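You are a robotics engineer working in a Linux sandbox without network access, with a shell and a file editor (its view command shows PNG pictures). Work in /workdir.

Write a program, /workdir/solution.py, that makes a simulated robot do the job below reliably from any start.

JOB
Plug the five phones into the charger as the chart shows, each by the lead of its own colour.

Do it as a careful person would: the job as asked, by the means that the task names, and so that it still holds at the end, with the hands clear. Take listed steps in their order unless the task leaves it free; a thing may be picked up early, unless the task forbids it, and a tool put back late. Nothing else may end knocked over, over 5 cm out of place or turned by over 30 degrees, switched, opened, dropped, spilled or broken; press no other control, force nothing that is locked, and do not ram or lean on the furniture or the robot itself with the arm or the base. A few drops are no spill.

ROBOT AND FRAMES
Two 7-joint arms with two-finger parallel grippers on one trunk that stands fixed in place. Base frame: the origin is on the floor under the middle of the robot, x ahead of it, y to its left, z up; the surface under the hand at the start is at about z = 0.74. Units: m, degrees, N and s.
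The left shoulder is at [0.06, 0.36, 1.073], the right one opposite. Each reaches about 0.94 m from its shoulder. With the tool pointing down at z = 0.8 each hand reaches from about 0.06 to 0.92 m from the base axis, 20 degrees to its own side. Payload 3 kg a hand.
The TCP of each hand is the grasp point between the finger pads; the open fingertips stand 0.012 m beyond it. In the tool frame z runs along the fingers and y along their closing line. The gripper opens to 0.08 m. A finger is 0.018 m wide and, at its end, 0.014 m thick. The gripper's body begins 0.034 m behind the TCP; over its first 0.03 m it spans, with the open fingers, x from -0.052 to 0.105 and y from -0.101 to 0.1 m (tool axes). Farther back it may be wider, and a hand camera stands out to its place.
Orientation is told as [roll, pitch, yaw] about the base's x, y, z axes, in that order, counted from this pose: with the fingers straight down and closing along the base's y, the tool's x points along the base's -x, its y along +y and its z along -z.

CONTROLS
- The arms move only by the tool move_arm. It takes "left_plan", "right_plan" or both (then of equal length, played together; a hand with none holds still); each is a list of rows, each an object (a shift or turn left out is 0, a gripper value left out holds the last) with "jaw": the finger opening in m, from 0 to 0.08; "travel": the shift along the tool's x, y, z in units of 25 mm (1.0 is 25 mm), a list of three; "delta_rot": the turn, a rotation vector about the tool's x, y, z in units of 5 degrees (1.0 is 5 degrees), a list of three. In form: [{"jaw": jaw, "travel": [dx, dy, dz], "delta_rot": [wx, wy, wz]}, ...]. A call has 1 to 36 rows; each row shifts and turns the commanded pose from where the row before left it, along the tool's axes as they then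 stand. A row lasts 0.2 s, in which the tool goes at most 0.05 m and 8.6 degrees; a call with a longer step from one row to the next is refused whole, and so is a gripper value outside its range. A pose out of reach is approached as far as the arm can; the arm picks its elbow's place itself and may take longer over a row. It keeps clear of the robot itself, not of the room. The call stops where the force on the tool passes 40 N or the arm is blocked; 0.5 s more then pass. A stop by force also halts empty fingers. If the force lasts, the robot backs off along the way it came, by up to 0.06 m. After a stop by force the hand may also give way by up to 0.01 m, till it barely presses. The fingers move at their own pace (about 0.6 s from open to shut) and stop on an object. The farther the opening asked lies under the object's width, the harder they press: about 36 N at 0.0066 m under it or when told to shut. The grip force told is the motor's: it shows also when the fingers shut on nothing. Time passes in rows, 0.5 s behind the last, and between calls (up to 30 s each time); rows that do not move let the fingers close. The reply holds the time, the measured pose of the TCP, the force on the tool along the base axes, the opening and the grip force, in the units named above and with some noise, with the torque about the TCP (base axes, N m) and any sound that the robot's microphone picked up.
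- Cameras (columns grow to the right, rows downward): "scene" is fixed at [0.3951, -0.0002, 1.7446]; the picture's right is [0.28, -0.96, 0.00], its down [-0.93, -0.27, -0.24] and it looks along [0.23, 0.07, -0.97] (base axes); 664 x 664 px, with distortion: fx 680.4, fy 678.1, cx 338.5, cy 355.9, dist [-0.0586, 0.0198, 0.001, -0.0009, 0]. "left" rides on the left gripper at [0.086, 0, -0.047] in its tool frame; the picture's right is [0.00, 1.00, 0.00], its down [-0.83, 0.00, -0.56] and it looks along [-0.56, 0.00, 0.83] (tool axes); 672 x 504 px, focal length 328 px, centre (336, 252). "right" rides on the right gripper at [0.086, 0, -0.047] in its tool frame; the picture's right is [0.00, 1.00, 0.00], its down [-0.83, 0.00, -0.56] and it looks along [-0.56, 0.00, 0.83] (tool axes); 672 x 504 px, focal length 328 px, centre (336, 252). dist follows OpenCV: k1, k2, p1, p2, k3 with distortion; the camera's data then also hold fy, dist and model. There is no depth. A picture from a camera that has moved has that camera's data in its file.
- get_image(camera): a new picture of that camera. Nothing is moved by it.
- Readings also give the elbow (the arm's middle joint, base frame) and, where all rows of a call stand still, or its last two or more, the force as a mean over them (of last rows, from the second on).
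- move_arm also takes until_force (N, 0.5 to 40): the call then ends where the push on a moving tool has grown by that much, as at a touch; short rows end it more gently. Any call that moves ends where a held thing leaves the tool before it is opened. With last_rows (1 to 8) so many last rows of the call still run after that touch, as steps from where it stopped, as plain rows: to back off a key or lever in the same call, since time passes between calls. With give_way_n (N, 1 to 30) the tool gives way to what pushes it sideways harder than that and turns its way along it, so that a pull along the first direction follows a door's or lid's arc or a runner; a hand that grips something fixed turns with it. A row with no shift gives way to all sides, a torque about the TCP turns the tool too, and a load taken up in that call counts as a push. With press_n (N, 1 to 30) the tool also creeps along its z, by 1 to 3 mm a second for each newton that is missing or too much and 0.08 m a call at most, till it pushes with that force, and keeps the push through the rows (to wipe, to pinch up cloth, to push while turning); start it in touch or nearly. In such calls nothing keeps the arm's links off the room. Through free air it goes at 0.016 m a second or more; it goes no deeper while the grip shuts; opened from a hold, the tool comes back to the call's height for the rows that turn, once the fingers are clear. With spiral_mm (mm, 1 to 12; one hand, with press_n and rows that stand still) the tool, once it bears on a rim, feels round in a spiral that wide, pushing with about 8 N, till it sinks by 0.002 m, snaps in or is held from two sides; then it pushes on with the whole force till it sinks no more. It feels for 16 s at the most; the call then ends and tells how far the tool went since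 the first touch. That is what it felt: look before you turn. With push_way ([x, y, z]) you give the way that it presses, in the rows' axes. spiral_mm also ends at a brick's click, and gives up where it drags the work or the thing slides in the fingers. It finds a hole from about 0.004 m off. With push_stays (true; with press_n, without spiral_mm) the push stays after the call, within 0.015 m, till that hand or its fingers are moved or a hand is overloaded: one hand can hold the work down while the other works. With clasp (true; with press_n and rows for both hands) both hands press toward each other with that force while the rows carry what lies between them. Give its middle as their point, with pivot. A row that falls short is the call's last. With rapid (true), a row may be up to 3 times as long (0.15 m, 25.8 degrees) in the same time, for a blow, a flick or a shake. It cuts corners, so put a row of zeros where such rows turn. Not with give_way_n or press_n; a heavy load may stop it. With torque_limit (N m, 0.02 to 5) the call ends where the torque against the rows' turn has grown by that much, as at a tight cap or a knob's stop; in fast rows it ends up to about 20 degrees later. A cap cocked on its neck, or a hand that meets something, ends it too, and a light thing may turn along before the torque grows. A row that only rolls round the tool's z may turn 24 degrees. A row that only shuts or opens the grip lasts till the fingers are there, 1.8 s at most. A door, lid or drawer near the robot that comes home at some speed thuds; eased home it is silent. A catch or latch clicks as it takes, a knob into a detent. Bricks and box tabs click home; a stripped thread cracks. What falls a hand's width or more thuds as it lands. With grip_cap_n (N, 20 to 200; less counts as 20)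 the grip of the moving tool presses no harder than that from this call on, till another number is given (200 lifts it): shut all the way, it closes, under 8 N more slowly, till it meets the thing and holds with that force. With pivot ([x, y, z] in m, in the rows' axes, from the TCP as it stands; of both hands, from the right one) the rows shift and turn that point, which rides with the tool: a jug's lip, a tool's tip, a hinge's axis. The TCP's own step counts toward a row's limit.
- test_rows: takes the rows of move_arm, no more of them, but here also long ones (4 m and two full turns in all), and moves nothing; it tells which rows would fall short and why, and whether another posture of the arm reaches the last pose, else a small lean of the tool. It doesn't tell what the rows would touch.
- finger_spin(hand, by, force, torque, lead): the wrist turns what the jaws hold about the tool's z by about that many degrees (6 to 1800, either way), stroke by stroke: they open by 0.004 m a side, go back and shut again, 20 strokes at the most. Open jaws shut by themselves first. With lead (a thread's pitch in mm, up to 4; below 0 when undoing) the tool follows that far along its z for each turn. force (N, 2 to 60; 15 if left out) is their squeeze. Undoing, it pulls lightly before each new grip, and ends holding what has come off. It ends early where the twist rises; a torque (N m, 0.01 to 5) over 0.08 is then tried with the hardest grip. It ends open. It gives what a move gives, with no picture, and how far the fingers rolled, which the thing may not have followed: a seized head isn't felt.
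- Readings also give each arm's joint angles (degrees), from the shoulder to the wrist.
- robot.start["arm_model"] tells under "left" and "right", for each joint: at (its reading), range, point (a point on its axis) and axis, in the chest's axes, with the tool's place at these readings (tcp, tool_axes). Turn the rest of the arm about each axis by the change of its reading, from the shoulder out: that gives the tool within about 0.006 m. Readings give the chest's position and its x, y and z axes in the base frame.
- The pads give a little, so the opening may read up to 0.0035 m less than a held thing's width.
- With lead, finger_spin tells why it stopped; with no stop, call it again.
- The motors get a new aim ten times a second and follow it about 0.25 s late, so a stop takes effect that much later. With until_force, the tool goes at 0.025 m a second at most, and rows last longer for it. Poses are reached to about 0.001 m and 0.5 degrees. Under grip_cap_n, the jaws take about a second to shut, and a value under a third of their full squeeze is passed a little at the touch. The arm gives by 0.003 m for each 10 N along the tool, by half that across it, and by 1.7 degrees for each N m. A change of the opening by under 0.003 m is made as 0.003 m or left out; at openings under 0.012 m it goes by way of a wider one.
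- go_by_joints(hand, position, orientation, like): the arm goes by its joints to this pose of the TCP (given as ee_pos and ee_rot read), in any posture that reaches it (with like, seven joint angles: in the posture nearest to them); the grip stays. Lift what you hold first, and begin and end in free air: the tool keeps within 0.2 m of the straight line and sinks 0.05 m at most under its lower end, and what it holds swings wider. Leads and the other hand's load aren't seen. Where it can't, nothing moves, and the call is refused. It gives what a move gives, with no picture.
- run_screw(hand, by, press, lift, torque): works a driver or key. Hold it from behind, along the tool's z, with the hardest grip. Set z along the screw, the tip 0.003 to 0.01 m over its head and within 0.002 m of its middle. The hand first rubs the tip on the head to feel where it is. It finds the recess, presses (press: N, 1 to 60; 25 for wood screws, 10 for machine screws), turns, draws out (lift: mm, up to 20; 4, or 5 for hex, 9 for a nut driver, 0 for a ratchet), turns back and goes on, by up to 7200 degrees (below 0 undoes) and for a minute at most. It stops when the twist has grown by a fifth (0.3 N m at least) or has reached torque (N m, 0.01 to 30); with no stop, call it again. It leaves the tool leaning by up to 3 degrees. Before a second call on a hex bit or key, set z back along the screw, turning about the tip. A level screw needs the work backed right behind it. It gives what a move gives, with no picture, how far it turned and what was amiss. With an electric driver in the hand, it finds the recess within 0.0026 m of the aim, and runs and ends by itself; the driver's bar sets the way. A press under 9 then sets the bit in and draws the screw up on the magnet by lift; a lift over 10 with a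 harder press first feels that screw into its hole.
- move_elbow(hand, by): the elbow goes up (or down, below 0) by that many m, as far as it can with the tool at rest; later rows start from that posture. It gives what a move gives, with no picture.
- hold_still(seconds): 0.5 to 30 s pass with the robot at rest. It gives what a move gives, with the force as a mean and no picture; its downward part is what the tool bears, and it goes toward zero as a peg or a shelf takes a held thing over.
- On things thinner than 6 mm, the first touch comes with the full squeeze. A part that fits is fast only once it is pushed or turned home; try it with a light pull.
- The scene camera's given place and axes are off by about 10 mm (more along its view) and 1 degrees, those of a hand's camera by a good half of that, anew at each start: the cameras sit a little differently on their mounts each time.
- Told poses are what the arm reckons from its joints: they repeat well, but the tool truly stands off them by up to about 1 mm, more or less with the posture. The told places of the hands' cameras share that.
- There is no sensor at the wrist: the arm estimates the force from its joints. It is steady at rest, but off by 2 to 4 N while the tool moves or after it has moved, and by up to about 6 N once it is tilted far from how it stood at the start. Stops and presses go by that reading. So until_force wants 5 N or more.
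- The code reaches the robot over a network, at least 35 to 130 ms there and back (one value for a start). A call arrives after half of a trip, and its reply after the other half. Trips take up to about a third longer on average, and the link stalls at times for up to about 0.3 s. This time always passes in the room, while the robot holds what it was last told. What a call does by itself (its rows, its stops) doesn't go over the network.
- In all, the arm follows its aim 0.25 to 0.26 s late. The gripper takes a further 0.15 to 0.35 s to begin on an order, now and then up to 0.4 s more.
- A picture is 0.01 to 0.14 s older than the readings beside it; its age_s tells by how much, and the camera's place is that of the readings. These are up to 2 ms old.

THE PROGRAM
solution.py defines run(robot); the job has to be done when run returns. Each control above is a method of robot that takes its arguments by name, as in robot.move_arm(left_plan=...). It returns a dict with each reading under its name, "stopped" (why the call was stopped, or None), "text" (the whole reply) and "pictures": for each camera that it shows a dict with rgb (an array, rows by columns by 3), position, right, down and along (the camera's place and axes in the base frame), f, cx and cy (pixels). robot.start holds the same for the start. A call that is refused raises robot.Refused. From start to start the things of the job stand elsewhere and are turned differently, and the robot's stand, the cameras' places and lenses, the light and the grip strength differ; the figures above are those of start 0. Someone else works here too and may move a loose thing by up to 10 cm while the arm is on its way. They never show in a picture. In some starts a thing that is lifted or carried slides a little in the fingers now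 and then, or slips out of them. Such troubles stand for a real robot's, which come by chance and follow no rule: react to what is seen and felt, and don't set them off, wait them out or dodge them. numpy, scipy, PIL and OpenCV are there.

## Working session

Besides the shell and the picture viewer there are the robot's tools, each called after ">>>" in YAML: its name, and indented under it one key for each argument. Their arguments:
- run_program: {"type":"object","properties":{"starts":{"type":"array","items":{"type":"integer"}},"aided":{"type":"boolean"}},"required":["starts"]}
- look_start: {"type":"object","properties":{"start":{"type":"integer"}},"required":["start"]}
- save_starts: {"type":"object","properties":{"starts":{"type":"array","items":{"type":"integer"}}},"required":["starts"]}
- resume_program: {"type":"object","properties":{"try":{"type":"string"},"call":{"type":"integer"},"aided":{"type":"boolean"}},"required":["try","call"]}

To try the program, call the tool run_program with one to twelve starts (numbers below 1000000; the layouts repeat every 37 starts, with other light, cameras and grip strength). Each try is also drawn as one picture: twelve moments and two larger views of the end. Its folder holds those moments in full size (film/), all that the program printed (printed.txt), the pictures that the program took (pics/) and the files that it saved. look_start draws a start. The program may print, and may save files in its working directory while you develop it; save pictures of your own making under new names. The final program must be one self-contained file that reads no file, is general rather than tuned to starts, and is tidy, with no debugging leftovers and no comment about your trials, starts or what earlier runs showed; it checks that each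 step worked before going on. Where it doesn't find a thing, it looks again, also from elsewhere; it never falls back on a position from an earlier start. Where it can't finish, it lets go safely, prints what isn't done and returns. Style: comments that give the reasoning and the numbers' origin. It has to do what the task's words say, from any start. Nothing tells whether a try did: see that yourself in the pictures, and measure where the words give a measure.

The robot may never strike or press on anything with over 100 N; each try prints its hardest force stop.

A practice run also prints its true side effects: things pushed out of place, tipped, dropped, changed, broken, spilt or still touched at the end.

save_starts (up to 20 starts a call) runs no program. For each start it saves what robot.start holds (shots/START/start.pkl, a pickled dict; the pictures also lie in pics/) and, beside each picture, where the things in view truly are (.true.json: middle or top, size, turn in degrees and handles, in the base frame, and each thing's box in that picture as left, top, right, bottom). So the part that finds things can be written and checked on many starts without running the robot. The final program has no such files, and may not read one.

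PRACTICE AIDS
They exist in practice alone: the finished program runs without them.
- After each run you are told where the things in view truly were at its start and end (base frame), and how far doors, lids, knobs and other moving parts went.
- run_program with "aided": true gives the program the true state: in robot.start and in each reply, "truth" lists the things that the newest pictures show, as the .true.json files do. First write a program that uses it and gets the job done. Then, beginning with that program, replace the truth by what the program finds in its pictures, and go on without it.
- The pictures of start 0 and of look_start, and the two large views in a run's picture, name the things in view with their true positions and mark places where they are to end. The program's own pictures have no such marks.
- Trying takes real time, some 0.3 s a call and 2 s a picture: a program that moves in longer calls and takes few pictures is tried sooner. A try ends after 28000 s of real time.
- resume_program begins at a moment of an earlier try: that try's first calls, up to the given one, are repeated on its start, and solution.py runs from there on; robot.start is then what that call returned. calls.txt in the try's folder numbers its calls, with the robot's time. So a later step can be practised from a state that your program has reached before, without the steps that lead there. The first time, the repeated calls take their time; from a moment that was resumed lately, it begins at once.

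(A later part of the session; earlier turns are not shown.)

```bash
cd /workdir && cp dev/final_v13.py solution.py; for s in 275 286; do echo == $s; grep -E "^[a-z]+ (large|small)|seen|truth|pushed|STOP|VETO|CANNOT|gap|rolled|caught" runs/081_start$s/log.txt | cut -c1-140 | tail -52; done
```

```text
== 275
red small [-0.126  0.291] -17.75 left True 0.013 0.0
  gap 0.0121
  pushed 0 0 0 [ 7.78 -0.45 -0.34] True
white small [-0.114 -0.202] -21.0 right True 0.013 0.0
  gap 0.012
  pushed 0 0 0 [ 8.54 -0.12 -0.49] True
white large [-0.089 -0.142] -10.6 right False 0.017 0.0
  gap 0.0163
blue small [-0.063 -0.099] -8.0 right True 0.013 0.0
  gap 0.0122
  pushed 0 0 0 [ 7.71 -0.02 -0.74] True
yellow small [-0.165  0.101] -26.5 left True 0.013 0.13
  gap 0.012
  pushed 0 0 0 [ 8.84  0.05 -1.22] True
green small [-0.018  0.082] -25.5 left True 0.013 0.15
  gap 0.012
  pushed 0 0 0 [ 5.84 -0.44  0.51] True
yellow large [-0.19   0.043] -56.0 right False 0.017 0.0
  gap 0.0163
blue large [-0.055 -0.035] -10.5 right False 0.017 0.0
  gap 0.0163
green large [-0.049  0.025] -26.25 right True 0.017 0.0
  gap 0.0163
  seen 0.0 0.0 -0.8 0.82
  truth tilt 0 yaw 1.0 at [-19.6, 30.2, 34.1] tcp [-29.9, 29.9, 43.6]
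  pushed 0 0 0 [10.33 -0.32  0.06] True
blue large [-0.094 -0.045] -9.25 right True 0.017 0.0
  gap 0.0163
  seen 0.75 0.0 0.1 0.88
  truth tilt 0 yaw 0.0 at [-18.8, -60.8, 34.1] tcp [-30.1, -60.4, 44.0]
  pushed 0 0 0 [ 9.67 -0.21 -0.48] True
white large [-0.151 -0.001] 71.5 right True 0.004 0.58
  gap 0.0023
white large [-0.134 -0.028] 66.62 right True 0.017 0.1
  gap 0.0159
  seen 0.0 3.0 -1.0 0.98
  truth tilt -3 yaw 1.0 at [-19.7, -26.8, 35.1] tcp [-36.3, -27.4, 46.8]
  pushed 0 0 0 [11.44 -0.   -1.76] True
yellow large [-0.179  0.002] -76.0 left True 0.017 0.1
  gap 0.0159
  seen 0.5 0.33 0.28 0.9
  truth tilt -1 yaw -1.0 at [-21.0, -0.2, 34.4] tcp [-35.7, 0.0, 47.2]
  pushed 0 0 0 [12.19 -0.44 -0.43] True
red large [-0.145  0.229] -22.25 right True 0.017 0.1
  gap 0.0159
  seen 0.75 -0.5 -0.32 0.91
  truth tilt 0 yaw 0.0 at [-20.5, 63.2, 34.1] tcp [-36.8, 63.0, 47.3]
  pushed 0 0 0 [13.58 -0.21 -1.4 ] True
== 286
  pushed 0 0 0 [ 5.71  0.15 -0.3 ] True
green small [-0.06   0.086] -19.0 left True 0.013 0.0
  gap 0.012
  pushed 0 0 0 [ 7.16 -0.14 -0.06] True
red large [-0.049  0.263] -36.25 left False 0.017 0.0
  gap 0.0164
yellow small [-0.069  0.212] -33.75 left True 0.013 0.0
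  gap 0.012
  pushed 0 0 0 [7.17 0.06 0.14] True
white large [-0.026 -0.117] -5.5 right False 0.017 0.0
  gap 0.0162
blue small [-0.089 -0.1  ] -24.0 right True 0.013 0.0
  gap 0.0122
  pushed 0 0 0 [ 7.11  0.45 -0.3 ] True
blue large [-0.061 -0.041] -30.0 right True 0.017 0.0
  gap 0.0162
  seen -0.75 0.0 -0.2 0.84
  truth tilt 0 yaw 1.0 at [-21.0, -60.3, 34.4] tcp [-32.1, -60.6, 44.6]
  pushed 0 0 0 [ 9.5   0.15 -0.33] True
red small [-0.011  0.314] -37.0 left True 0.004 0.51
  gap 0.0026
red small [-0.029  0.357] -36.25 left True 0.013 0.0
  gap 0.0122
  pushed 0 0 0 [7.58 0.06 0.08] True
yellow large [-0.105  0.159] -32.0 left False 0.017 0.26
  STOP stopped in row 1 (left hand): the force on the tool passed its limit at 40 N (the readings [-0.11   0.161  0.021]
  gap 0.0022
green large [-0.082  0.026] -23.75 right True 0.017 0.0
  gap 0.0162
  seen -0.5 0.33 -0.0222 0.74
  truth tilt 0 yaw 0.0 at [-20.8, 30.7, 34.4] tcp [-30.6, 30.8, 43.7]
  pushed 0 0 0 [ 9.42  0.55 -0.06] True
white large [-0.176 -0.032] 83.0 right True 0.017 0.1
  gap 0.016
  seen 0.75 1.0 0.0335 0.9
  truth tilt 0 yaw 1.0 at [-18.9, -27.3, 33.4] tcp [-36.4, -27.3, 47.2]
  pushed 0 0 0 [11.19  0.46 -0.94] True
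yellow large [-0.075  0.196] -8.2 left True 0.017 0.1
  gap 0.016
  seen 0.0 -1.0 -0.13 0.9
  truth tilt 0 yaw 0.0 at [-20.7, 0.3, 33.6] tcp [-36.7, -0.2, 47.8]
  pushed 0 0 0 [12.78 -0.34 -0.87] True
red large [-0.077  0.268] -26.5 left True 0.017 0.1
  gap 0.016
  seen 0.0 -3.5 -0.72 0.9
  truth tilt 3 yaw 0.0 at [-20.7, 63.3, 32.6] tcp [-36.1, 63.3, 47.0]
  pushed 0 0 0 [11.82 -0.14 -2.2 ] False
red large [-0.119  0.269] -25.25 left True 0.017 0.1
  gap 0.016
  seen 0.0 -3.0 0.3 0.88
  truth tilt 3 yaw 0.0 at [-20.7, 62.3, 33.6] tcp [-32.6, 62.5, 45.4]
  pushed 0 0 0 [10.94 -0.04 -0.82] True
```

```bash
cd /workdir && md5sum solution.py dev/final_v13.py
```

```text
03d573ec51a0e4b0947c6c5b5ed18afc  solution.py
03d573ec51a0e4b0947c6c5b5ed18afc  dev/final_v13.py
```

>>> run_program:
  starts: [287,288,289,290,291,292,293,294,295,296,297,298]

```text
start 287: the program ran to its end; ended at 868 s after 471 calls; force stops 0; side effects: none; picture: runs/082_start287/film.png
truly, at the start (base frame, m): red charging lead middle [0.503, 0.136, 0.742]; red small plug middle [0.616, 0.19, 0.744], turned -64.0 degrees; red large plug middle [0.644, 0.132, 0.744], turned -64.0 degrees; yellow charging lead middle [0.432, 0.069, 0.742]; yellow small plug middle [0.564, 0.1, 0.744], turned -91.0 degrees; yellow large plug middle [0.564, 0.036, 0.744], turned -91.0 degrees; green charging lead middle [0.473, -0.093, 0.742]; green small plug middle [0.577, -0.006, 0.744], turned -64.0 degrees; green large plug middle [0.606, -0.064, 0.744], turned -64.0 degrees; blue charging lead middle [0.482, -0.221, 0.742]; blue small plug middle [0.616, -0.238, 0.744], turned -84.0 degrees; blue large plug middle [0.609, -0.175, 0.744], turned -84.0 degrees; white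 charging lead middle [0.482, -0.358, 0.742]; white small plug middle [0.618, -0.354, 0.744], turned -75.0 degrees; white large plug middle [0.601, -0.292, 0.744], turned -75.0 degrees; boxed battery middle [0.599, 0.41, 0.748], turned -90.0 degrees
truly, at the end (base frame, m): red charging lead middle [0.562, 0.091, 0.76]; red small plug middle [0.676, 0.207, 0.774], turned -90.0 degrees; red large plug middle [0.676, -0.046, 0.775], turned -90.0 degrees; yellow charging lead middle [0.557, 0.014, 0.758]; yellow small plug middle [0.676, 0.123, 0.774], turned -90.0 degrees; yellow large plug middle [0.677, -0.106, 0.774], turned -90.0 degrees; green charging lead middle [0.555, 0.004, 0.755]; green small plug middle [0.676, 0.039, 0.774], turned -90.0 degrees; green large plug middle [0.676, -0.076, 0.775], turned -90.0 degrees; blue charging lead middle [0.547, -0.214, 0.755]; blue small plug middle [0.676, -0.251, 0.774], turned -90.0 degrees; blue large plug middle [0.676, -0.166, 0.774], turned -90.0 degrees; white charging lead middle [0.553, -0.236, 0.758]; white small plug middle [0.676, -0.335, 0.774], turned -90.0 degrees; white large plug middle [0.676, -0.136, 0.774], turned -90.0 degrees; boxed battery middle [0.599, 0.41, 0.748], turned -90.0 degrees
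truly, parts that move: brown box right front ear turns from 90 (shut) to 0 (open) degrees: -0 at the start, -0 to -0 on the way, -0 at the end
The large green plug did not go in, and has to be taken anew.
The large green plug has slipped in the fingers, or out of them.
All five phones are plugged in as the chart shows.

start 288: the program ran to its end; ended at 751 s after 392 calls; force stops 0; side effects: none; picture: runs/082_start288/film.png
truly, at the start (base frame, m): red charging lead middle [0.621, 0.141, 0.742]; red small plug middle [0.75, 0.183, 0.744], turned -86.0 degrees; red large plug middle [0.755, 0.119, 0.744], turned -86.0 degrees; yellow charging lead middle [0.583, 0.02, 0.742]; yellow small plug middle [0.7, 0.087, 0.744], turned -74.0 degrees; yellow large plug middle [0.719, 0.026, 0.744], turned -74.0 degrees; green charging lead middle [0.584, -0.109, 0.742]; green small plug middle [0.708, -0.054, 0.744], turned -79.0 degrees; green large plug middle [0.72, -0.116, 0.744], turned -79.0 degrees; blue charging lead middle [0.603, -0.295, 0.742]; blue small plug middle [0.729, -0.26, 0.744], turned -63.0 degrees; blue large plug middle [0.705, -0.2, 0.744], turned -59.0 degrees; white charging lead middle [0.563, -0.385, 0.743]; white small plug middle [0.705, -0.398, 0.744], turned -88.0 degrees; white large plug middle [0.682, -0.346, 0.745], turned -90.0 degrees
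truly, at the end (base frame, m): red charging lead middle [0.661, 0.03, 0.757]; red small plug middle [0.776, 0.157, 0.774], turned -90.0 degrees; red large plug middle [0.777, -0.095, 0.774], turned -90.0 degrees; yellow charging lead middle [0.657, -0.038, 0.757]; yellow small plug middle [0.776, 0.073, 0.774], turned -90.0 degrees; yellow large plug middle [0.777, -0.156, 0.774], turned -90.0 degrees; green charging lead middle [0.648, -0.064, 0.755]; green small plug middle [0.776, -0.011, 0.774], turned -90.0 degrees; green large plug middle [0.777, -0.126, 0.774], turned -90.0 degrees; blue charging lead middle [0.647, -0.263, 0.755]; blue small plug middle [0.776, -0.301, 0.774], turned -90.0 degrees; blue large plug middle [0.777, -0.216, 0.774], turned -90.0 degrees; white charging lead middle [0.653, -0.287, 0.758]; white small plug middle [0.776, -0.385, 0.774], turned -90.0 degrees; white large plug middle [0.777, -0.186, 0.774], turned -90.0 degrees; brown box right front ear middle [0.563, 0.482, 0.741], turned to -0.0 degrees (shut 90.0, open 0.0)
truly, parts that move: brown box right front ear turns from 90 (shut) to 0 (open) degrees: -0 at the start, -0 to -0 on the way, -0 at the end
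All five phones are plugged in as the chart shows.

start 289: the program ran to its end; ended at 853 s after 449 calls; force stops 0; side effects: none; picture: runs/082_start289/film.png
truly, at the start (base frame, m): red charging lead middle [0.554, 0.336, 0.742]; red small plug middle [0.687, 0.311, 0.744], turned -114.0 degrees; red large plug middle [0.661, 0.252, 0.744], turned -114.0 degrees; yellow charging lead middle [0.425, 0.032, 0.741]; yellow small plug middle [0.559, 0.052, 0.744], turned -95.0 degrees; yellow large plug middle [0.554, -0.012, 0.745], turned -95.0 degrees; green charging lead middle [0.568, -0.02, 0.742]; green small plug middle [0.7, 0.01, 0.744], turned -91.0 degrees; green large plug middle [0.699, -0.054, 0.744], turned -91.0 degrees; blue charging lead middle [0.484, -0.16, 0.744]; blue small plug middle [0.617, -0.129, 0.744], turned -68.0 degrees; blue large plug middle [0.587, -0.073, 0.744], turned -63.0 degrees; white charging lead middle [0.511, -0.209, 0.742]; white small plug middle [0.632, -0.269, 0.744], turned -103.0 degrees; white large plug middle [0.647, -0.207, 0.744], turned -99.0 degrees; phone screen middle [0.619, -0.568, 0.751], turned -90.0 degrees
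truly, at the end (base frame, m): red charging lead middle [0.611, 0.131, 0.757]; red small plug middle [0.726, 0.257, 0.774], turned -90.0 degrees; red large plug middle [0.727, 0.004, 0.774], turned -90.0 degrees; yellow charging lead middle [0.607, 0.059, 0.758]; yellow small plug middle [0.726, 0.173, 0.774], turned -90.0 degrees; yellow large plug middle [0.727, -0.056, 0.774], turned -90.0 degrees; green charging lead middle [0.598, 0.035, 0.755]; green small plug middle [0.726, 0.089, 0.774], turned -90.0 degrees; green large plug middle [0.727, -0.026, 0.774], turned -90.0 degrees; blue charging lead middle [0.598, -0.171, 0.756]; blue small plug middle [0.726, -0.201, 0.774], turned -90.0 degrees; blue large plug middle [0.726, -0.116, 0.774], turned -90.0 degrees; white charging lead middle [0.603, -0.183, 0.757]; white small plug middle [0.726, -0.285, 0.774], turned -90.0 degrees; white large plug middle [0.727, -0.086, 0.774], turned -90.0 degrees; phone body middle [0.527, -0.568, 0.748], turned -90.0 degrees
truly, parts that move: brown box right front ear turns from 90 (shut) to 0 (open) degrees: -0 at the start, -0 to -0 on the way, -0 at the end
All five phones are plugged in as the chart shows.

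start 290: the program ran to its end; ended at 805 s after 435 calls; force stops 0; side effects: none; picture: runs/082_start290/film.png
truly, at the start (base frame, m): red charging lead middle [0.614, 0.278, 0.742]; red small plug middle [0.75, 0.27, 0.744], turned -107.0 degrees; red large plug middle [0.731, 0.209, 0.744], turned -107.0 degrees; yellow charging lead middle [0.565, 0.083, 0.742]; yellow small plug middle [0.695, 0.122, 0.744], turned -87.0 degrees; yellow large plug middle [0.698, 0.058, 0.744], turned -87.0 degrees; green charging lead middle [0.611, -0.023, 0.742]; green small plug middle [0.737, -0.004, 0.744], turned -85.0 degrees; green large plug middle [0.743, -0.068, 0.744], turned -85.0 degrees; blue charging lead middle [0.539, -0.117, 0.742]; blue small plug middle [0.673, -0.133, 0.744], turned -83.0 degrees; blue large plug middle [0.666, -0.07, 0.744], turned -83.0 degrees; white charging lead middle [0.595, -0.28, 0.742]; white small plug middle [0.731, -0.28, 0.744], turned -76.0 degrees; white large plug middle [0.716, -0.218, 0.744], turned -76.0 degrees; phone body middle [0.577, -0.568, 0.748], turned -90.0 degrees
truly, at the end (base frame, m): red charging lead middle [0.66, 0.131, 0.759]; red small plug middle [0.776, 0.257, 0.774], turned -90.0 degrees; red large plug middle [0.776, 0.004, 0.775], turned -91.0 degrees; yellow charging lead middle [0.657, 0.059, 0.757]; yellow small plug middle [0.776, 0.173, 0.774], turned -90.0 degrees; yellow large plug middle [0.776, -0.056, 0.774], turned -90.0 degrees; green charging lead middle [0.651, 0.05, 0.754]; green small plug middle [0.776, 0.089, 0.774], turned -90.0 degrees; green large plug middle [0.777, -0.026, 0.774], turned -90.0 degrees; blue charging lead middle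 [0.647, -0.163, 0.755]; blue small plug middle [0.776, -0.201, 0.774], turned -90.0 degrees; blue large plug middle [0.777, -0.116, 0.774], turned -90.0 degrees; white charging lead middle [0.653, -0.187, 0.758]; white small plug middle [0.776, -0.285, 0.774], turned -90.0 degrees; white large plug middle [0.776, -0.086, 0.774], turned -90.0 degrees; phone body middle [0.577, -0.568, 0.748], turned -90.0 degrees
All five phones are plugged in as the chart shows.

start 291: the program ran to its end; ended at 796 s after 428 calls; force stops 0; side effects: none; picture: runs/082_start291/film.png
truly, at the start (base frame, m): red charging lead middle [0.539, 0.367, 0.742]; red small plug middle [0.672, 0.34, 0.744], turned -115.0 degrees; red large plug middle [0.646, 0.282, 0.744], turned -115.0 degrees; yellow charging lead middle [0.605, 0.23, 0.742]; yellow small plug middle [0.74, 0.227, 0.744], turned -105.0 degrees; yellow large plug middle [0.724, 0.165, 0.744], turned -105.0 degrees; green charging lead middle [0.581, 0.02, 0.743]; green small plug middle [0.668, 0.128, 0.744], turned -53.0 degrees; green large plug middle [0.702, 0.074, 0.744], turned -56.0 degrees; blue charging lead middle [0.55, -0.071, 0.742]; blue small plug middle [0.681, -0.101, 0.744], turned -93.0 degrees; blue large plug middle [0.682, -0.037, 0.744], turned -88.0 degrees; white charging lead middle [0.521, -0.178, 0.742]; white small plug middle [0.654, -0.207, 0.744], turned -89.0 degrees; white large plug middle [0.653, -0.143, 0.744], turned -89.0 degrees; boxed battery middle [0.699, 0.56, 0.748], turned -90.0 degrees
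truly, at the end (base frame, m): red charging lead middle [0.661, 0.231, 0.757]; red small plug middle [0.776, 0.357, 0.774], turned -90.0 degrees; red large plug middle [0.777, 0.104, 0.774], turned -90.0 degrees; yellow charging lead middle [0.657, 0.161, 0.757]; yellow small plug middle [0.776, 0.273, 0.774], turned -90.0 degrees; yellow large plug middle [0.776, 0.044, 0.774], turned -91.0 degrees; green charging lead middle [0.648, 0.124, 0.755]; green small plug middle [0.776, 0.189, 0.774], turned -90.0 degrees; green large plug middle [0.776, 0.074, 0.774], turned -90.0 degrees; blue charging lead middle [0.647, -0.063, 0.756]; blue small plug middle [0.776, -0.101, 0.774], turned -90.0 degrees; blue large plug middle [0.776, -0.016, 0.775], turned -90.0 degrees; white charging lead middle [0.653, -0.086, 0.759]; white small plug middle [0.776, -0.185, 0.774], turned -90.0 degrees; white large plug middle [0.776, 0.014, 0.774], turned -90.0 degrees; phone body middle [0.577, -0.468, 0.748], turned -90.0 degrees
The small green plug did not go in, and has to be taken anew.
The small green plug has slipped in the fingers, or out of them.
All five phones are plugged in as the chart shows.

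start 292: the program ran to its end; ended at 752 s after 396 calls; force stops 0; side effects: none; picture: runs/082_start292/film.png
truly, at the start (base frame, m): red charging lead middle [0.579, 0.389, 0.742]; red small plug middle [0.708, 0.347, 0.744], turned -121.0 degrees; red large plug middle [0.675, 0.292, 0.744], turned -121.0 degrees; yellow charging lead middle [0.51, 0.244, 0.742]; yellow small plug middle [0.644, 0.226, 0.744], turned -111.0 degrees; yellow large plug middle [0.621, 0.166, 0.744], turned -111.0 degrees; green charging lead middle [0.585, 0.118, 0.742]; green small plug middle [0.72, 0.115, 0.744], turned -105.0 degrees; green large plug middle [0.704, 0.053, 0.744], turned -105.0 degrees; blue charging lead middle [0.586, -0.101, 0.745]; blue small plug middle [0.718, -0.086, 0.744], turned -70.0 degrees; blue large plug middle [0.696, -0.025, 0.744], turned -70.0 degrees; white charging lead middle [0.483, -0.097, 0.741]; white small plug middle [0.618, -0.112, 0.744], turned -83.0 degrees; white large plug middle [0.61, -0.048, 0.744], turned -83.0 degrees; phone screen middle [0.669, -0.468, 0.751], turned -90.0 degrees
truly, at the end (base frame, m): red charging lead middle [0.661, 0.23, 0.757]; red small plug middle [0.776, 0.357, 0.774], turned -90.0 degrees; red large plug middle [0.777, 0.104, 0.774], turned -90.0 degrees; yellow charging lead middle [0.657, 0.161, 0.758]; yellow small plug middle [0.776, 0.273, 0.774], turned -90.0 degrees; yellow large plug middle [0.777, 0.044, 0.774], turned -90.0 degrees; green charging lead middle [0.648, 0.135, 0.756]; green small plug middle [0.776, 0.189, 0.774], turned -90.0 degrees; green large plug middle [0.776, 0.074, 0.775], turned -91.0 degrees; blue charging lead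 middle [0.649, -0.072, 0.758]; blue small plug middle [0.776, -0.101, 0.774], turned -90.0 degrees; blue large plug middle [0.776, -0.016, 0.774], turned -90.0 degrees; white charging lead middle [0.653, -0.084, 0.757]; white small plug middle [0.776, -0.185, 0.774], turned -90.0 degrees; white large plug middle [0.777, 0.014, 0.774], turned -90.0 degrees; phone body middle [0.577, -0.468, 0.748], turned -90.0 degrees
All five phones are plugged in as the chart shows.

start 293: the program ran to its end; ended at 816 s after 434 calls; force stops 0; side effects: none; picture: runs/082_start293/film.png
truly, at the start (base frame, m): red charging lead middle [0.597, 0.233, 0.742]; red small plug middle [0.702, 0.319, 0.744], turned -65.0 degrees; red large plug middle [0.73, 0.261, 0.744], turned -65.0 degrees; yellow charging lead middle [0.538, 0.089, 0.743]; yellow small plug middle [0.663, 0.047, 0.744], turned -121.0 degrees; yellow large plug middle [0.637, -0.007, 0.744], turned -120.0 degrees; green charging lead middle [0.636, 0.055, 0.742]; green small plug middle [0.771, 0.048, 0.744], turned -107.0 degrees; green large plug middle [0.753, -0.013, 0.744], turned -107.0 degrees; blue charging lead middle [0.535, -0.095, 0.743]; blue small plug middle [0.634, -0.201, 0.744], turned -129.0 degrees; blue large plug middle [0.67, -0.103, 0.744], turned -110.0 degrees; white charging lead middle [0.637, -0.183, 0.742]; white small plug middle [0.77, -0.206, 0.744], turned -87.0 degrees; white large plug middle [0.767, -0.142, 0.744], turned -88.0 degrees; boxed battery middle [0.699, 0.46, 0.748], turned -90.0 degrees
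truly, at the end (base frame, m): red charging lead middle [0.66, 0.132, 0.759]; red small plug middle [0.776, 0.257, 0.774], turned -90.0 degrees; red large plug middle [0.776, 0.005, 0.775], turned -92.0 degrees; yellow charging lead middle [0.657, 0.055, 0.757]; yellow small plug middle [0.776, 0.173, 0.774], turned -90.0 degrees; yellow large plug middle [0.776, -0.056, 0.774], turned -90.0 degrees; green charging lead middle [0.649, 0.043, 0.755]; green small plug middle [0.776, 0.089, 0.774], turned -90.0 degrees; green large plug middle [0.776, -0.026, 0.775], turned -90.0 degrees; blue charging lead middle [0.647, -0.165, 0.757]; blue small plug middle [0.776, -0.201, 0.774], turned -90.0 degrees; blue large plug middle [0.777, -0.116, 0.774], turned -90.0 degrees; white charging lead middle [0.653, -0.185, 0.755]; white small plug middle [0.776, -0.284, 0.774], turned -90.0 degrees; white large plug middle [0.776, -0.086, 0.774], turned -90.0 degrees; phone body middle [0.577, -0.568, 0.748], turned -90.0 degrees
All five phones are plugged in as the chart shows.

start 294: the program ran to its end; ended at 840 s after 436 calls; force stops 0; side effects: none; picture: runs/082_start294/film.png
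truly, at the start (base frame, m): red charging lead middle [0.54, 0.215, 0.742]; red small plug middle [0.67, 0.176, 0.744], turned -120.0 degrees; red large plug middle [0.638, 0.121, 0.744], turned -120.0 degrees; yellow charging lead middle [0.597, 0.096, 0.744]; yellow small plug middle [0.728, 0.113, 0.744], turned -95.0 degrees; yellow large plug middle [0.722, 0.049, 0.744], turned -95.0 degrees; green charging lead middle [0.571, 0.058, 0.743]; green small plug middle [0.692, -0.001, 0.744], turned -126.0 degrees; green large plug middle [0.645, -0.059, 0.745], turned -136.0 degrees; blue charging lead middle [0.591, -0.044, 0.742]; blue small plug middle [0.694, -0.132, 0.744], turned -118.0 degrees; blue large plug middle [0.723, -0.076, 0.744], turned -120.0 degrees; white charging lead middle [0.6, -0.246, 0.742]; white small plug middle [0.705, -0.333, 0.744], turned -116.0 degrees; white large plug middle [0.733, -0.275, 0.744], turned -116.0 degrees; boxed battery middle [0.699, 0.46, 0.748], turned -90.0 degrees
truly, at the end (base frame, m): red charging lead middle [0.661, 0.131, 0.757]; red small plug middle [0.776, 0.257, 0.774], turned -90.0 degrees; red large plug middle [0.776, 0.004, 0.774], turned -90.0 degrees; yellow charging lead middle [0.656, 0.063, 0.758]; yellow small plug middle [0.776, 0.173, 0.774], turned -90.0 degrees; yellow large plug middle [0.776, -0.056, 0.774], turned -90.0 degrees; green charging lead middle [0.648, 0.034, 0.754]; green small plug middle [0.776, 0.089, 0.774], turned -90.0 degrees; green large plug middle [0.777, -0.026, 0.774], turned -90.0 degrees; blue charging lead middle [0.647, -0.156, 0.755]; blue small plug middle [0.776, -0.201, 0.774], turned -90.0 degrees; blue large plug middle [0.776, -0.115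, 0.774], turned -90.0 degrees; white charging lead middle [0.653, -0.187, 0.758]; white small plug middle [0.776, -0.285, 0.774], turned -90.0 degrees; white large plug middle [0.777, -0.086, 0.774], turned -90.0 degrees; phone body middle [0.577, -0.568, 0.748], turned -90.0 degrees
truly, parts that move: brown box right front ear turns from 90 (shut) to 0 (open) degrees: -0 at the start, -0 to -0 on the way, -0 at the end
All five phones are plugged in as the chart shows.

start 295: the program ran to its end; ended at 720 s after 375 calls; force stops 0; side effects: none; picture: runs/082_start295/film.png
truly, at the start (base frame, m): red charging lead middle [0.489, 0.177, 0.742]; red small plug middle [0.623, 0.199, 0.744], turned -94.0 degrees; red large plug middle [0.619, 0.135, 0.744], turned -94.0 degrees; yellow charging lead middle [0.563, -0.035, 0.742]; yellow small plug middle [0.668, 0.039, 0.744], turned -73.0 degrees; yellow large plug middle [0.705, -0.013, 0.744], turned -68.0 degrees; green charging lead middle [0.551, -0.096, 0.744]; green small plug middle [0.674, -0.09, 0.744], turned -108.0 degrees; green large plug middle [0.684, -0.155, 0.744], turned -105.0 degrees; blue charging lead middle [0.518, -0.327, 0.742]; blue small plug middle [0.65, -0.294, 0.744], turned -62.0 degrees; blue large plug middle [0.62, -0.238, 0.744], turned -62.0 degrees; white charging lead middle [0.542, -0.457, 0.742]; white small plug middle [0.674, -0.423, 0.744], turned -62.0 degrees; white large plug middle [0.644, -0.366, 0.744], turned -62.0 degrees
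truly, at the end (base frame, m): red charging lead middle [0.61, 0.031, 0.758]; red small plug middle [0.726, 0.157, 0.774], turned -90.0 degrees; red large plug middle [0.726, -0.095, 0.774], turned -90.0 degrees; yellow charging lead middle [0.607, -0.04, 0.757]; yellow small plug middle [0.726, 0.073, 0.774], turned -90.0 degrees; yellow large plug middle [0.727, -0.156, 0.774], turned -90.0 degrees; green charging lead middle [0.598, -0.072, 0.755]; green small plug middle [0.726, -0.011, 0.774], turned -90.0 degrees; green large plug middle [0.727, -0.126, 0.774], turned -90.0 degrees; blue charging lead middle [0.597, -0.264, 0.755]; blue small plug middle [0.726, -0.301, 0.774], turned -90.0 degrees; blue large plug middle [0.727, -0.216, 0.774], turned -90.0 degrees; white charging lead middle [0.603, -0.286, 0.758]; white small plug middle [0.726, -0.385, 0.774], turned -90.0 degrees; white large plug middle [0.727, -0.186, 0.774], turned -90.0 degrees; brown box right front ear middle [0.513, 0.482, 0.741], turned to -0.0 degrees (shut 90.0, open 0.0)
truly, parts that move: brown box right front ear turns from 90 (shut) to 0 (open) degrees: -0 at the start, -0 to -0 on the way, -0 at the end
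All five phones are plugged in as the chart shows.

start 296: the program ran to its end; ended at 815 s after 425 calls; force stops 0; side effects: none; picture: runs/082_start296/film.png
truly, at the start (base frame, m): red charging lead middle [0.638, 0.331, 0.742]; red small plug middle [0.77, 0.3, 0.744], turned -117.0 degrees; red large plug middle [0.741, 0.242, 0.744], turned -117.0 degrees; yellow charging lead middle [0.477, 0.034, 0.741]; yellow small plug middle [0.601, 0.089, 0.744], turned -80.0 degrees; yellow large plug middle [0.613, 0.026, 0.744], turned -80.0 degrees; green charging lead middle [0.567, 0.058, 0.744]; green small plug middle [0.698, 0.086, 0.744], turned -94.0 degrees; green large plug middle [0.694, 0.022, 0.744], turned -94.0 degrees; blue charging lead middle [0.625, -0.126, 0.742]; blue small plug middle [0.76, -0.138, 0.744], turned -81.0 degrees; blue large plug middle [0.751, -0.074, 0.744], turned -81.0 degrees; white charging lead middle [0.591, -0.25, 0.742]; white small plug middle [0.722, -0.284, 0.744], turned -91.0 degrees; white large plug middle [0.724, -0.22, 0.744], turned -91.0 degrees
truly, at the end (base frame, m): red charging lead middle [0.66, 0.181, 0.758]; red small plug middle [0.776, 0.307, 0.774], turned -90.0 degrees; red large plug middle [0.776, 0.054, 0.774], turned -90.0 degrees; yellow charging lead middle [0.657, 0.107, 0.756]; yellow small plug middle [0.776, 0.223, 0.774], turned -90.0 degrees; yellow large plug middle [0.776, -0.006, 0.774], turned -90.0 degrees; green charging lead middle [0.65, 0.086, 0.755]; green small plug middle [0.776, 0.139, 0.774], turned -90.0 degrees; green large plug middle [0.776, 0.024, 0.774], turned -90.0 degrees; blue charging lead middle [0.647, -0.113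, 0.755]; blue small plug middle [0.776, -0.151, 0.774], turned -90.0 degrees; blue large plug middle [0.776, -0.066, 0.774], turned -90.0 degrees; white charging lead middle [0.653, -0.136, 0.758]; white small plug middle [0.776, -0.235, 0.774], turned -90.0 degrees; white large plug middle [0.776, -0.036, 0.774], turned -90.0 degrees; phone body middle [0.577, -0.518, 0.748], turned -90.0 degrees
All five phones are plugged in as the chart shows.

start 297: the program ran to its end; ended at 860 s after 471 calls; force stops 0; side effects: none; picture: runs/082_start297/film.png
truly, at the start (base frame, m): red charging lead middle [0.586, 0.338, 0.742]; red small plug middle [0.713, 0.289, 0.744], turned -125.0 degrees; red large plug middle [0.676, 0.236, 0.744], turned -125.0 degrees; yellow charging lead middle [0.531, 0.147, 0.742]; yellow small plug middle [0.665, 0.17, 0.744], turned -94.0 degrees; yellow large plug middle [0.66, 0.106, 0.744], turned -94.0 degrees; green charging lead middle [0.57, -0.015, 0.742]; green small plug middle [0.688, 0.051, 0.744], turned -74.0 degrees; green large plug middle [0.706, -0.01, 0.744], turned -74.0 degrees; blue charging lead middle [0.529, -0.111, 0.743]; blue small plug middle [0.661, -0.138, 0.744], turned -90.0 degrees; blue large plug middle [0.661, -0.074, 0.744], turned -86.0 degrees; white charging lead middle [0.475, -0.166, 0.743]; white small plug middle [0.589, -0.252, 0.744], turned -116.0 degrees; white large plug middle [0.596, -0.197, 0.745], turned -120.0 degrees; boxed battery middle [0.649, 0.51, 0.748], turned -90.0 degrees
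truly, at the end (base frame, m): red charging lead middle [0.611, 0.181, 0.758]; red small plug middle [0.726, 0.307, 0.774], turned -90.0 degrees; red large plug middle [0.726, 0.054, 0.774], turned -90.0 degrees; yellow charging lead middle [0.607, 0.109, 0.758]; yellow small plug middle [0.726, 0.223, 0.774], turned -90.0 degrees; yellow large plug middle [0.727, -0.006, 0.774], turned -90.0 degrees; green charging lead middle [0.598, 0.085, 0.755]; green small plug middle [0.726, 0.139, 0.774], turned -90.0 degrees; green large plug middle [0.727, 0.024, 0.774], turned -90.0 degrees; blue charging lead middle [0.596, -0.108, 0.756]; blue small plug middle [0.726, -0.151, 0.774], turned -90.0 degrees; blue large plug middle [0.726, -0.066, 0.774], turned -90.0 degrees; white charging lead middle [0.603, -0.137, 0.758]; white small plug middle [0.726, -0.234, 0.774], turned -90.0 degrees; white large plug middle [0.726, -0.036, 0.775], turned -90.0 degrees; phone body middle [0.527, -0.518, 0.748], turned -90.0 degrees
truly, parts that move: brown box right side turns from 90 (shut) to 0 (open) degrees: 0 at the start, 0 to 0 on the way, 0 at the end
The large red plug did not go in, and has to be taken anew.
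The large red plug has slipped in the fingers, or out of them.
All five phones are plugged in as the chart shows.

start 298: the program ran to its end; ended at 741 s after 397 calls; force stops 0; side effects: none; picture: runs/082_start298/film.png
truly, at the start (base frame, m): red charging lead middle [0.544, 0.215, 0.742]; red small plug middle [0.679, 0.215, 0.744], turned -103.0 degrees; red large plug middle [0.665, 0.153, 0.744], turned -103.0 degrees; yellow charging lead middle [0.494, 0.013, 0.742]; yellow small plug middle [0.629, 0.004, 0.744], turned -107.0 degrees; yellow large plug middle [0.61, -0.057, 0.744], turned -107.0 degrees; green charging lead middle [0.578, 0.038, 0.742]; green small plug middle [0.704, -0.017, 0.744], turned -127.0 degrees; green large plug middle [0.661, -0.065, 0.744], turned -119.0 degrees; blue charging lead middle [0.614, -0.116, 0.742]; blue small plug middle [0.717, -0.201, 0.744], turned -119.0 degrees; blue large plug middle [0.748, -0.145, 0.744], turned -119.0 degrees; white charging lead middle [0.59, -0.338, 0.742]; white small plug middle [0.719, -0.38, 0.744], turned -94.0 degrees; white large plug middle [0.725, -0.316, 0.744], turned -94.0 degrees; boxed battery middle [0.699, 0.41, 0.748], turned -90.0 degrees
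truly, at the end (base frame, m): red charging lead middle [0.66, 0.081, 0.758]; red small plug middle [0.776, 0.207, 0.774], turned -90.0 degrees; red large plug middle [0.776, -0.045, 0.774], turned -90.0 degrees; yellow charging lead middle [0.657, 0.006, 0.757]; yellow small plug middle [0.776, 0.123, 0.774], turned -90.0 degrees; yellow large plug middle [0.777, -0.106, 0.774], turned -90.0 degrees; green charging lead middle [0.649, -0.007, 0.754]; green small plug middle [0.776, 0.039, 0.774], turned -90.0 degrees; green large plug middle [0.776, -0.075, 0.774], turned -90.0 degrees; blue charging lead middle [0.647, -0.219, 0.755]; blue small plug middle [0.776, -0.251, 0.774], turned -90.0 degrees; blue large plug middle [0.777, -0.166, 0.774], turned -90.0 degrees; white charging lead middle [0.653, -0.236, 0.758]; white small plug middle [0.776, -0.335, 0.774], turned -90.0 degrees; white large plug middle [0.777, -0.136, 0.774], turned -90.0 degrees; brown box right side middle [0.643, 0.532, 0.741], turned to 0.0 degrees (shut 90.0, open 0.0)
truly, parts that move: brown box right front ear turns from 90 (shut) to 0 (open) degrees: -0 at the start, -0 to -0 on the way, -0 at the end; brown box right side turns from 90 (shut) to 0 (open) degrees: 0 at the start, 0 to 0 on the way, 0 at the end
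All five phones are plugged in as the chart shows.
```

```bash
cd /workdir && md5sum solution.py dev/final_v13.py && python3 -m py_compile solution.py && wc -l solution.py && ls runs | tail -5 && grep -nE "open\(|pickle|truth|imwrite|\.save\(" solution.py | head
```

```text
03d573ec51a0e4b0947c6c5b5ed18afc  solution.py
03d573ec51a0e4b0947c6c5b5ed18afc  dev/final_v13.py
1727 solution.py
082_start294
082_start295
082_start296
082_start297
082_start298
```

View /workdir/runs/082_start298/film.png

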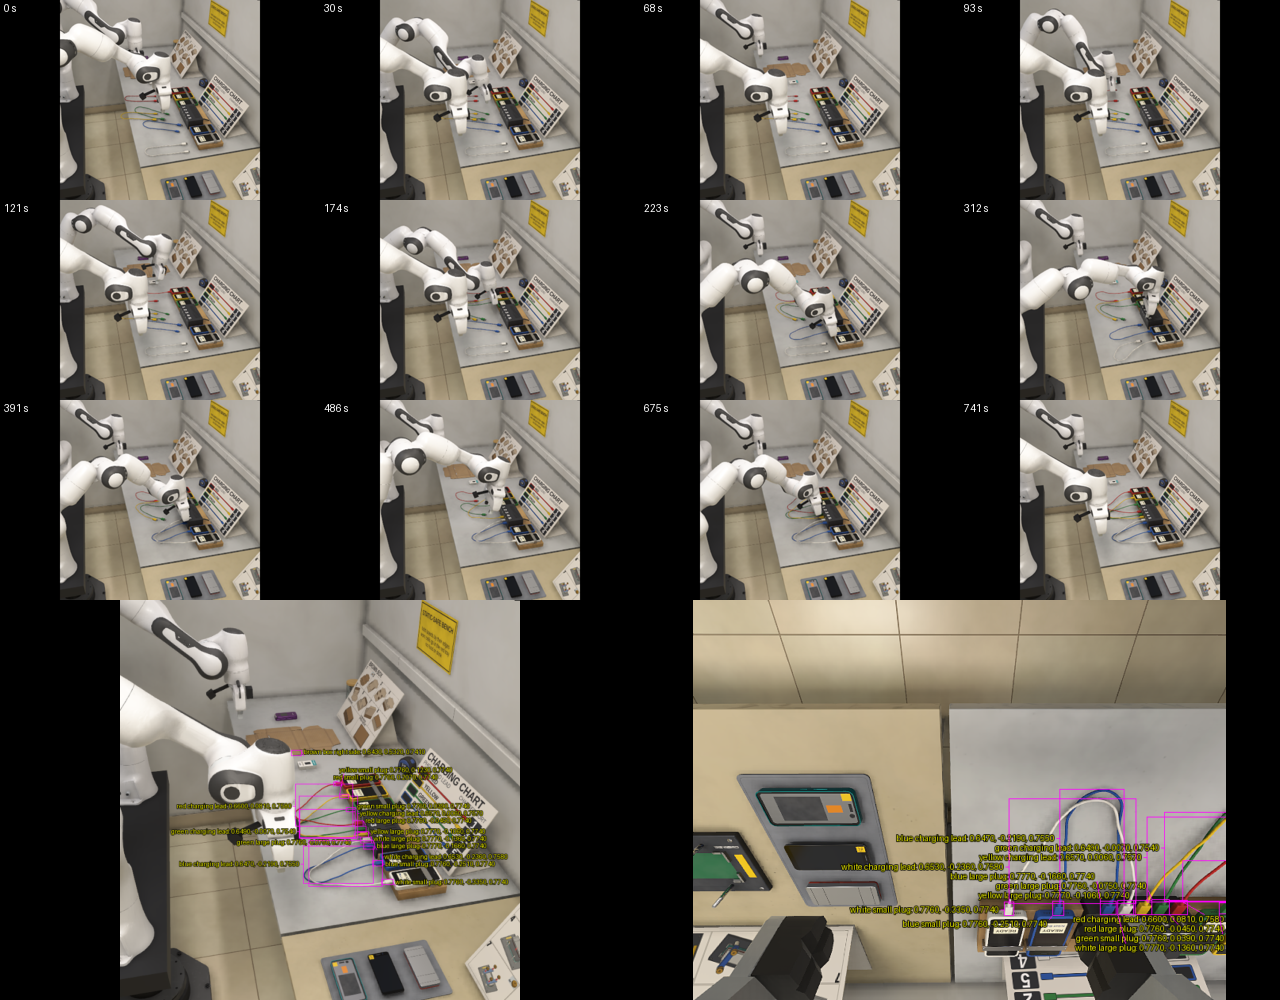

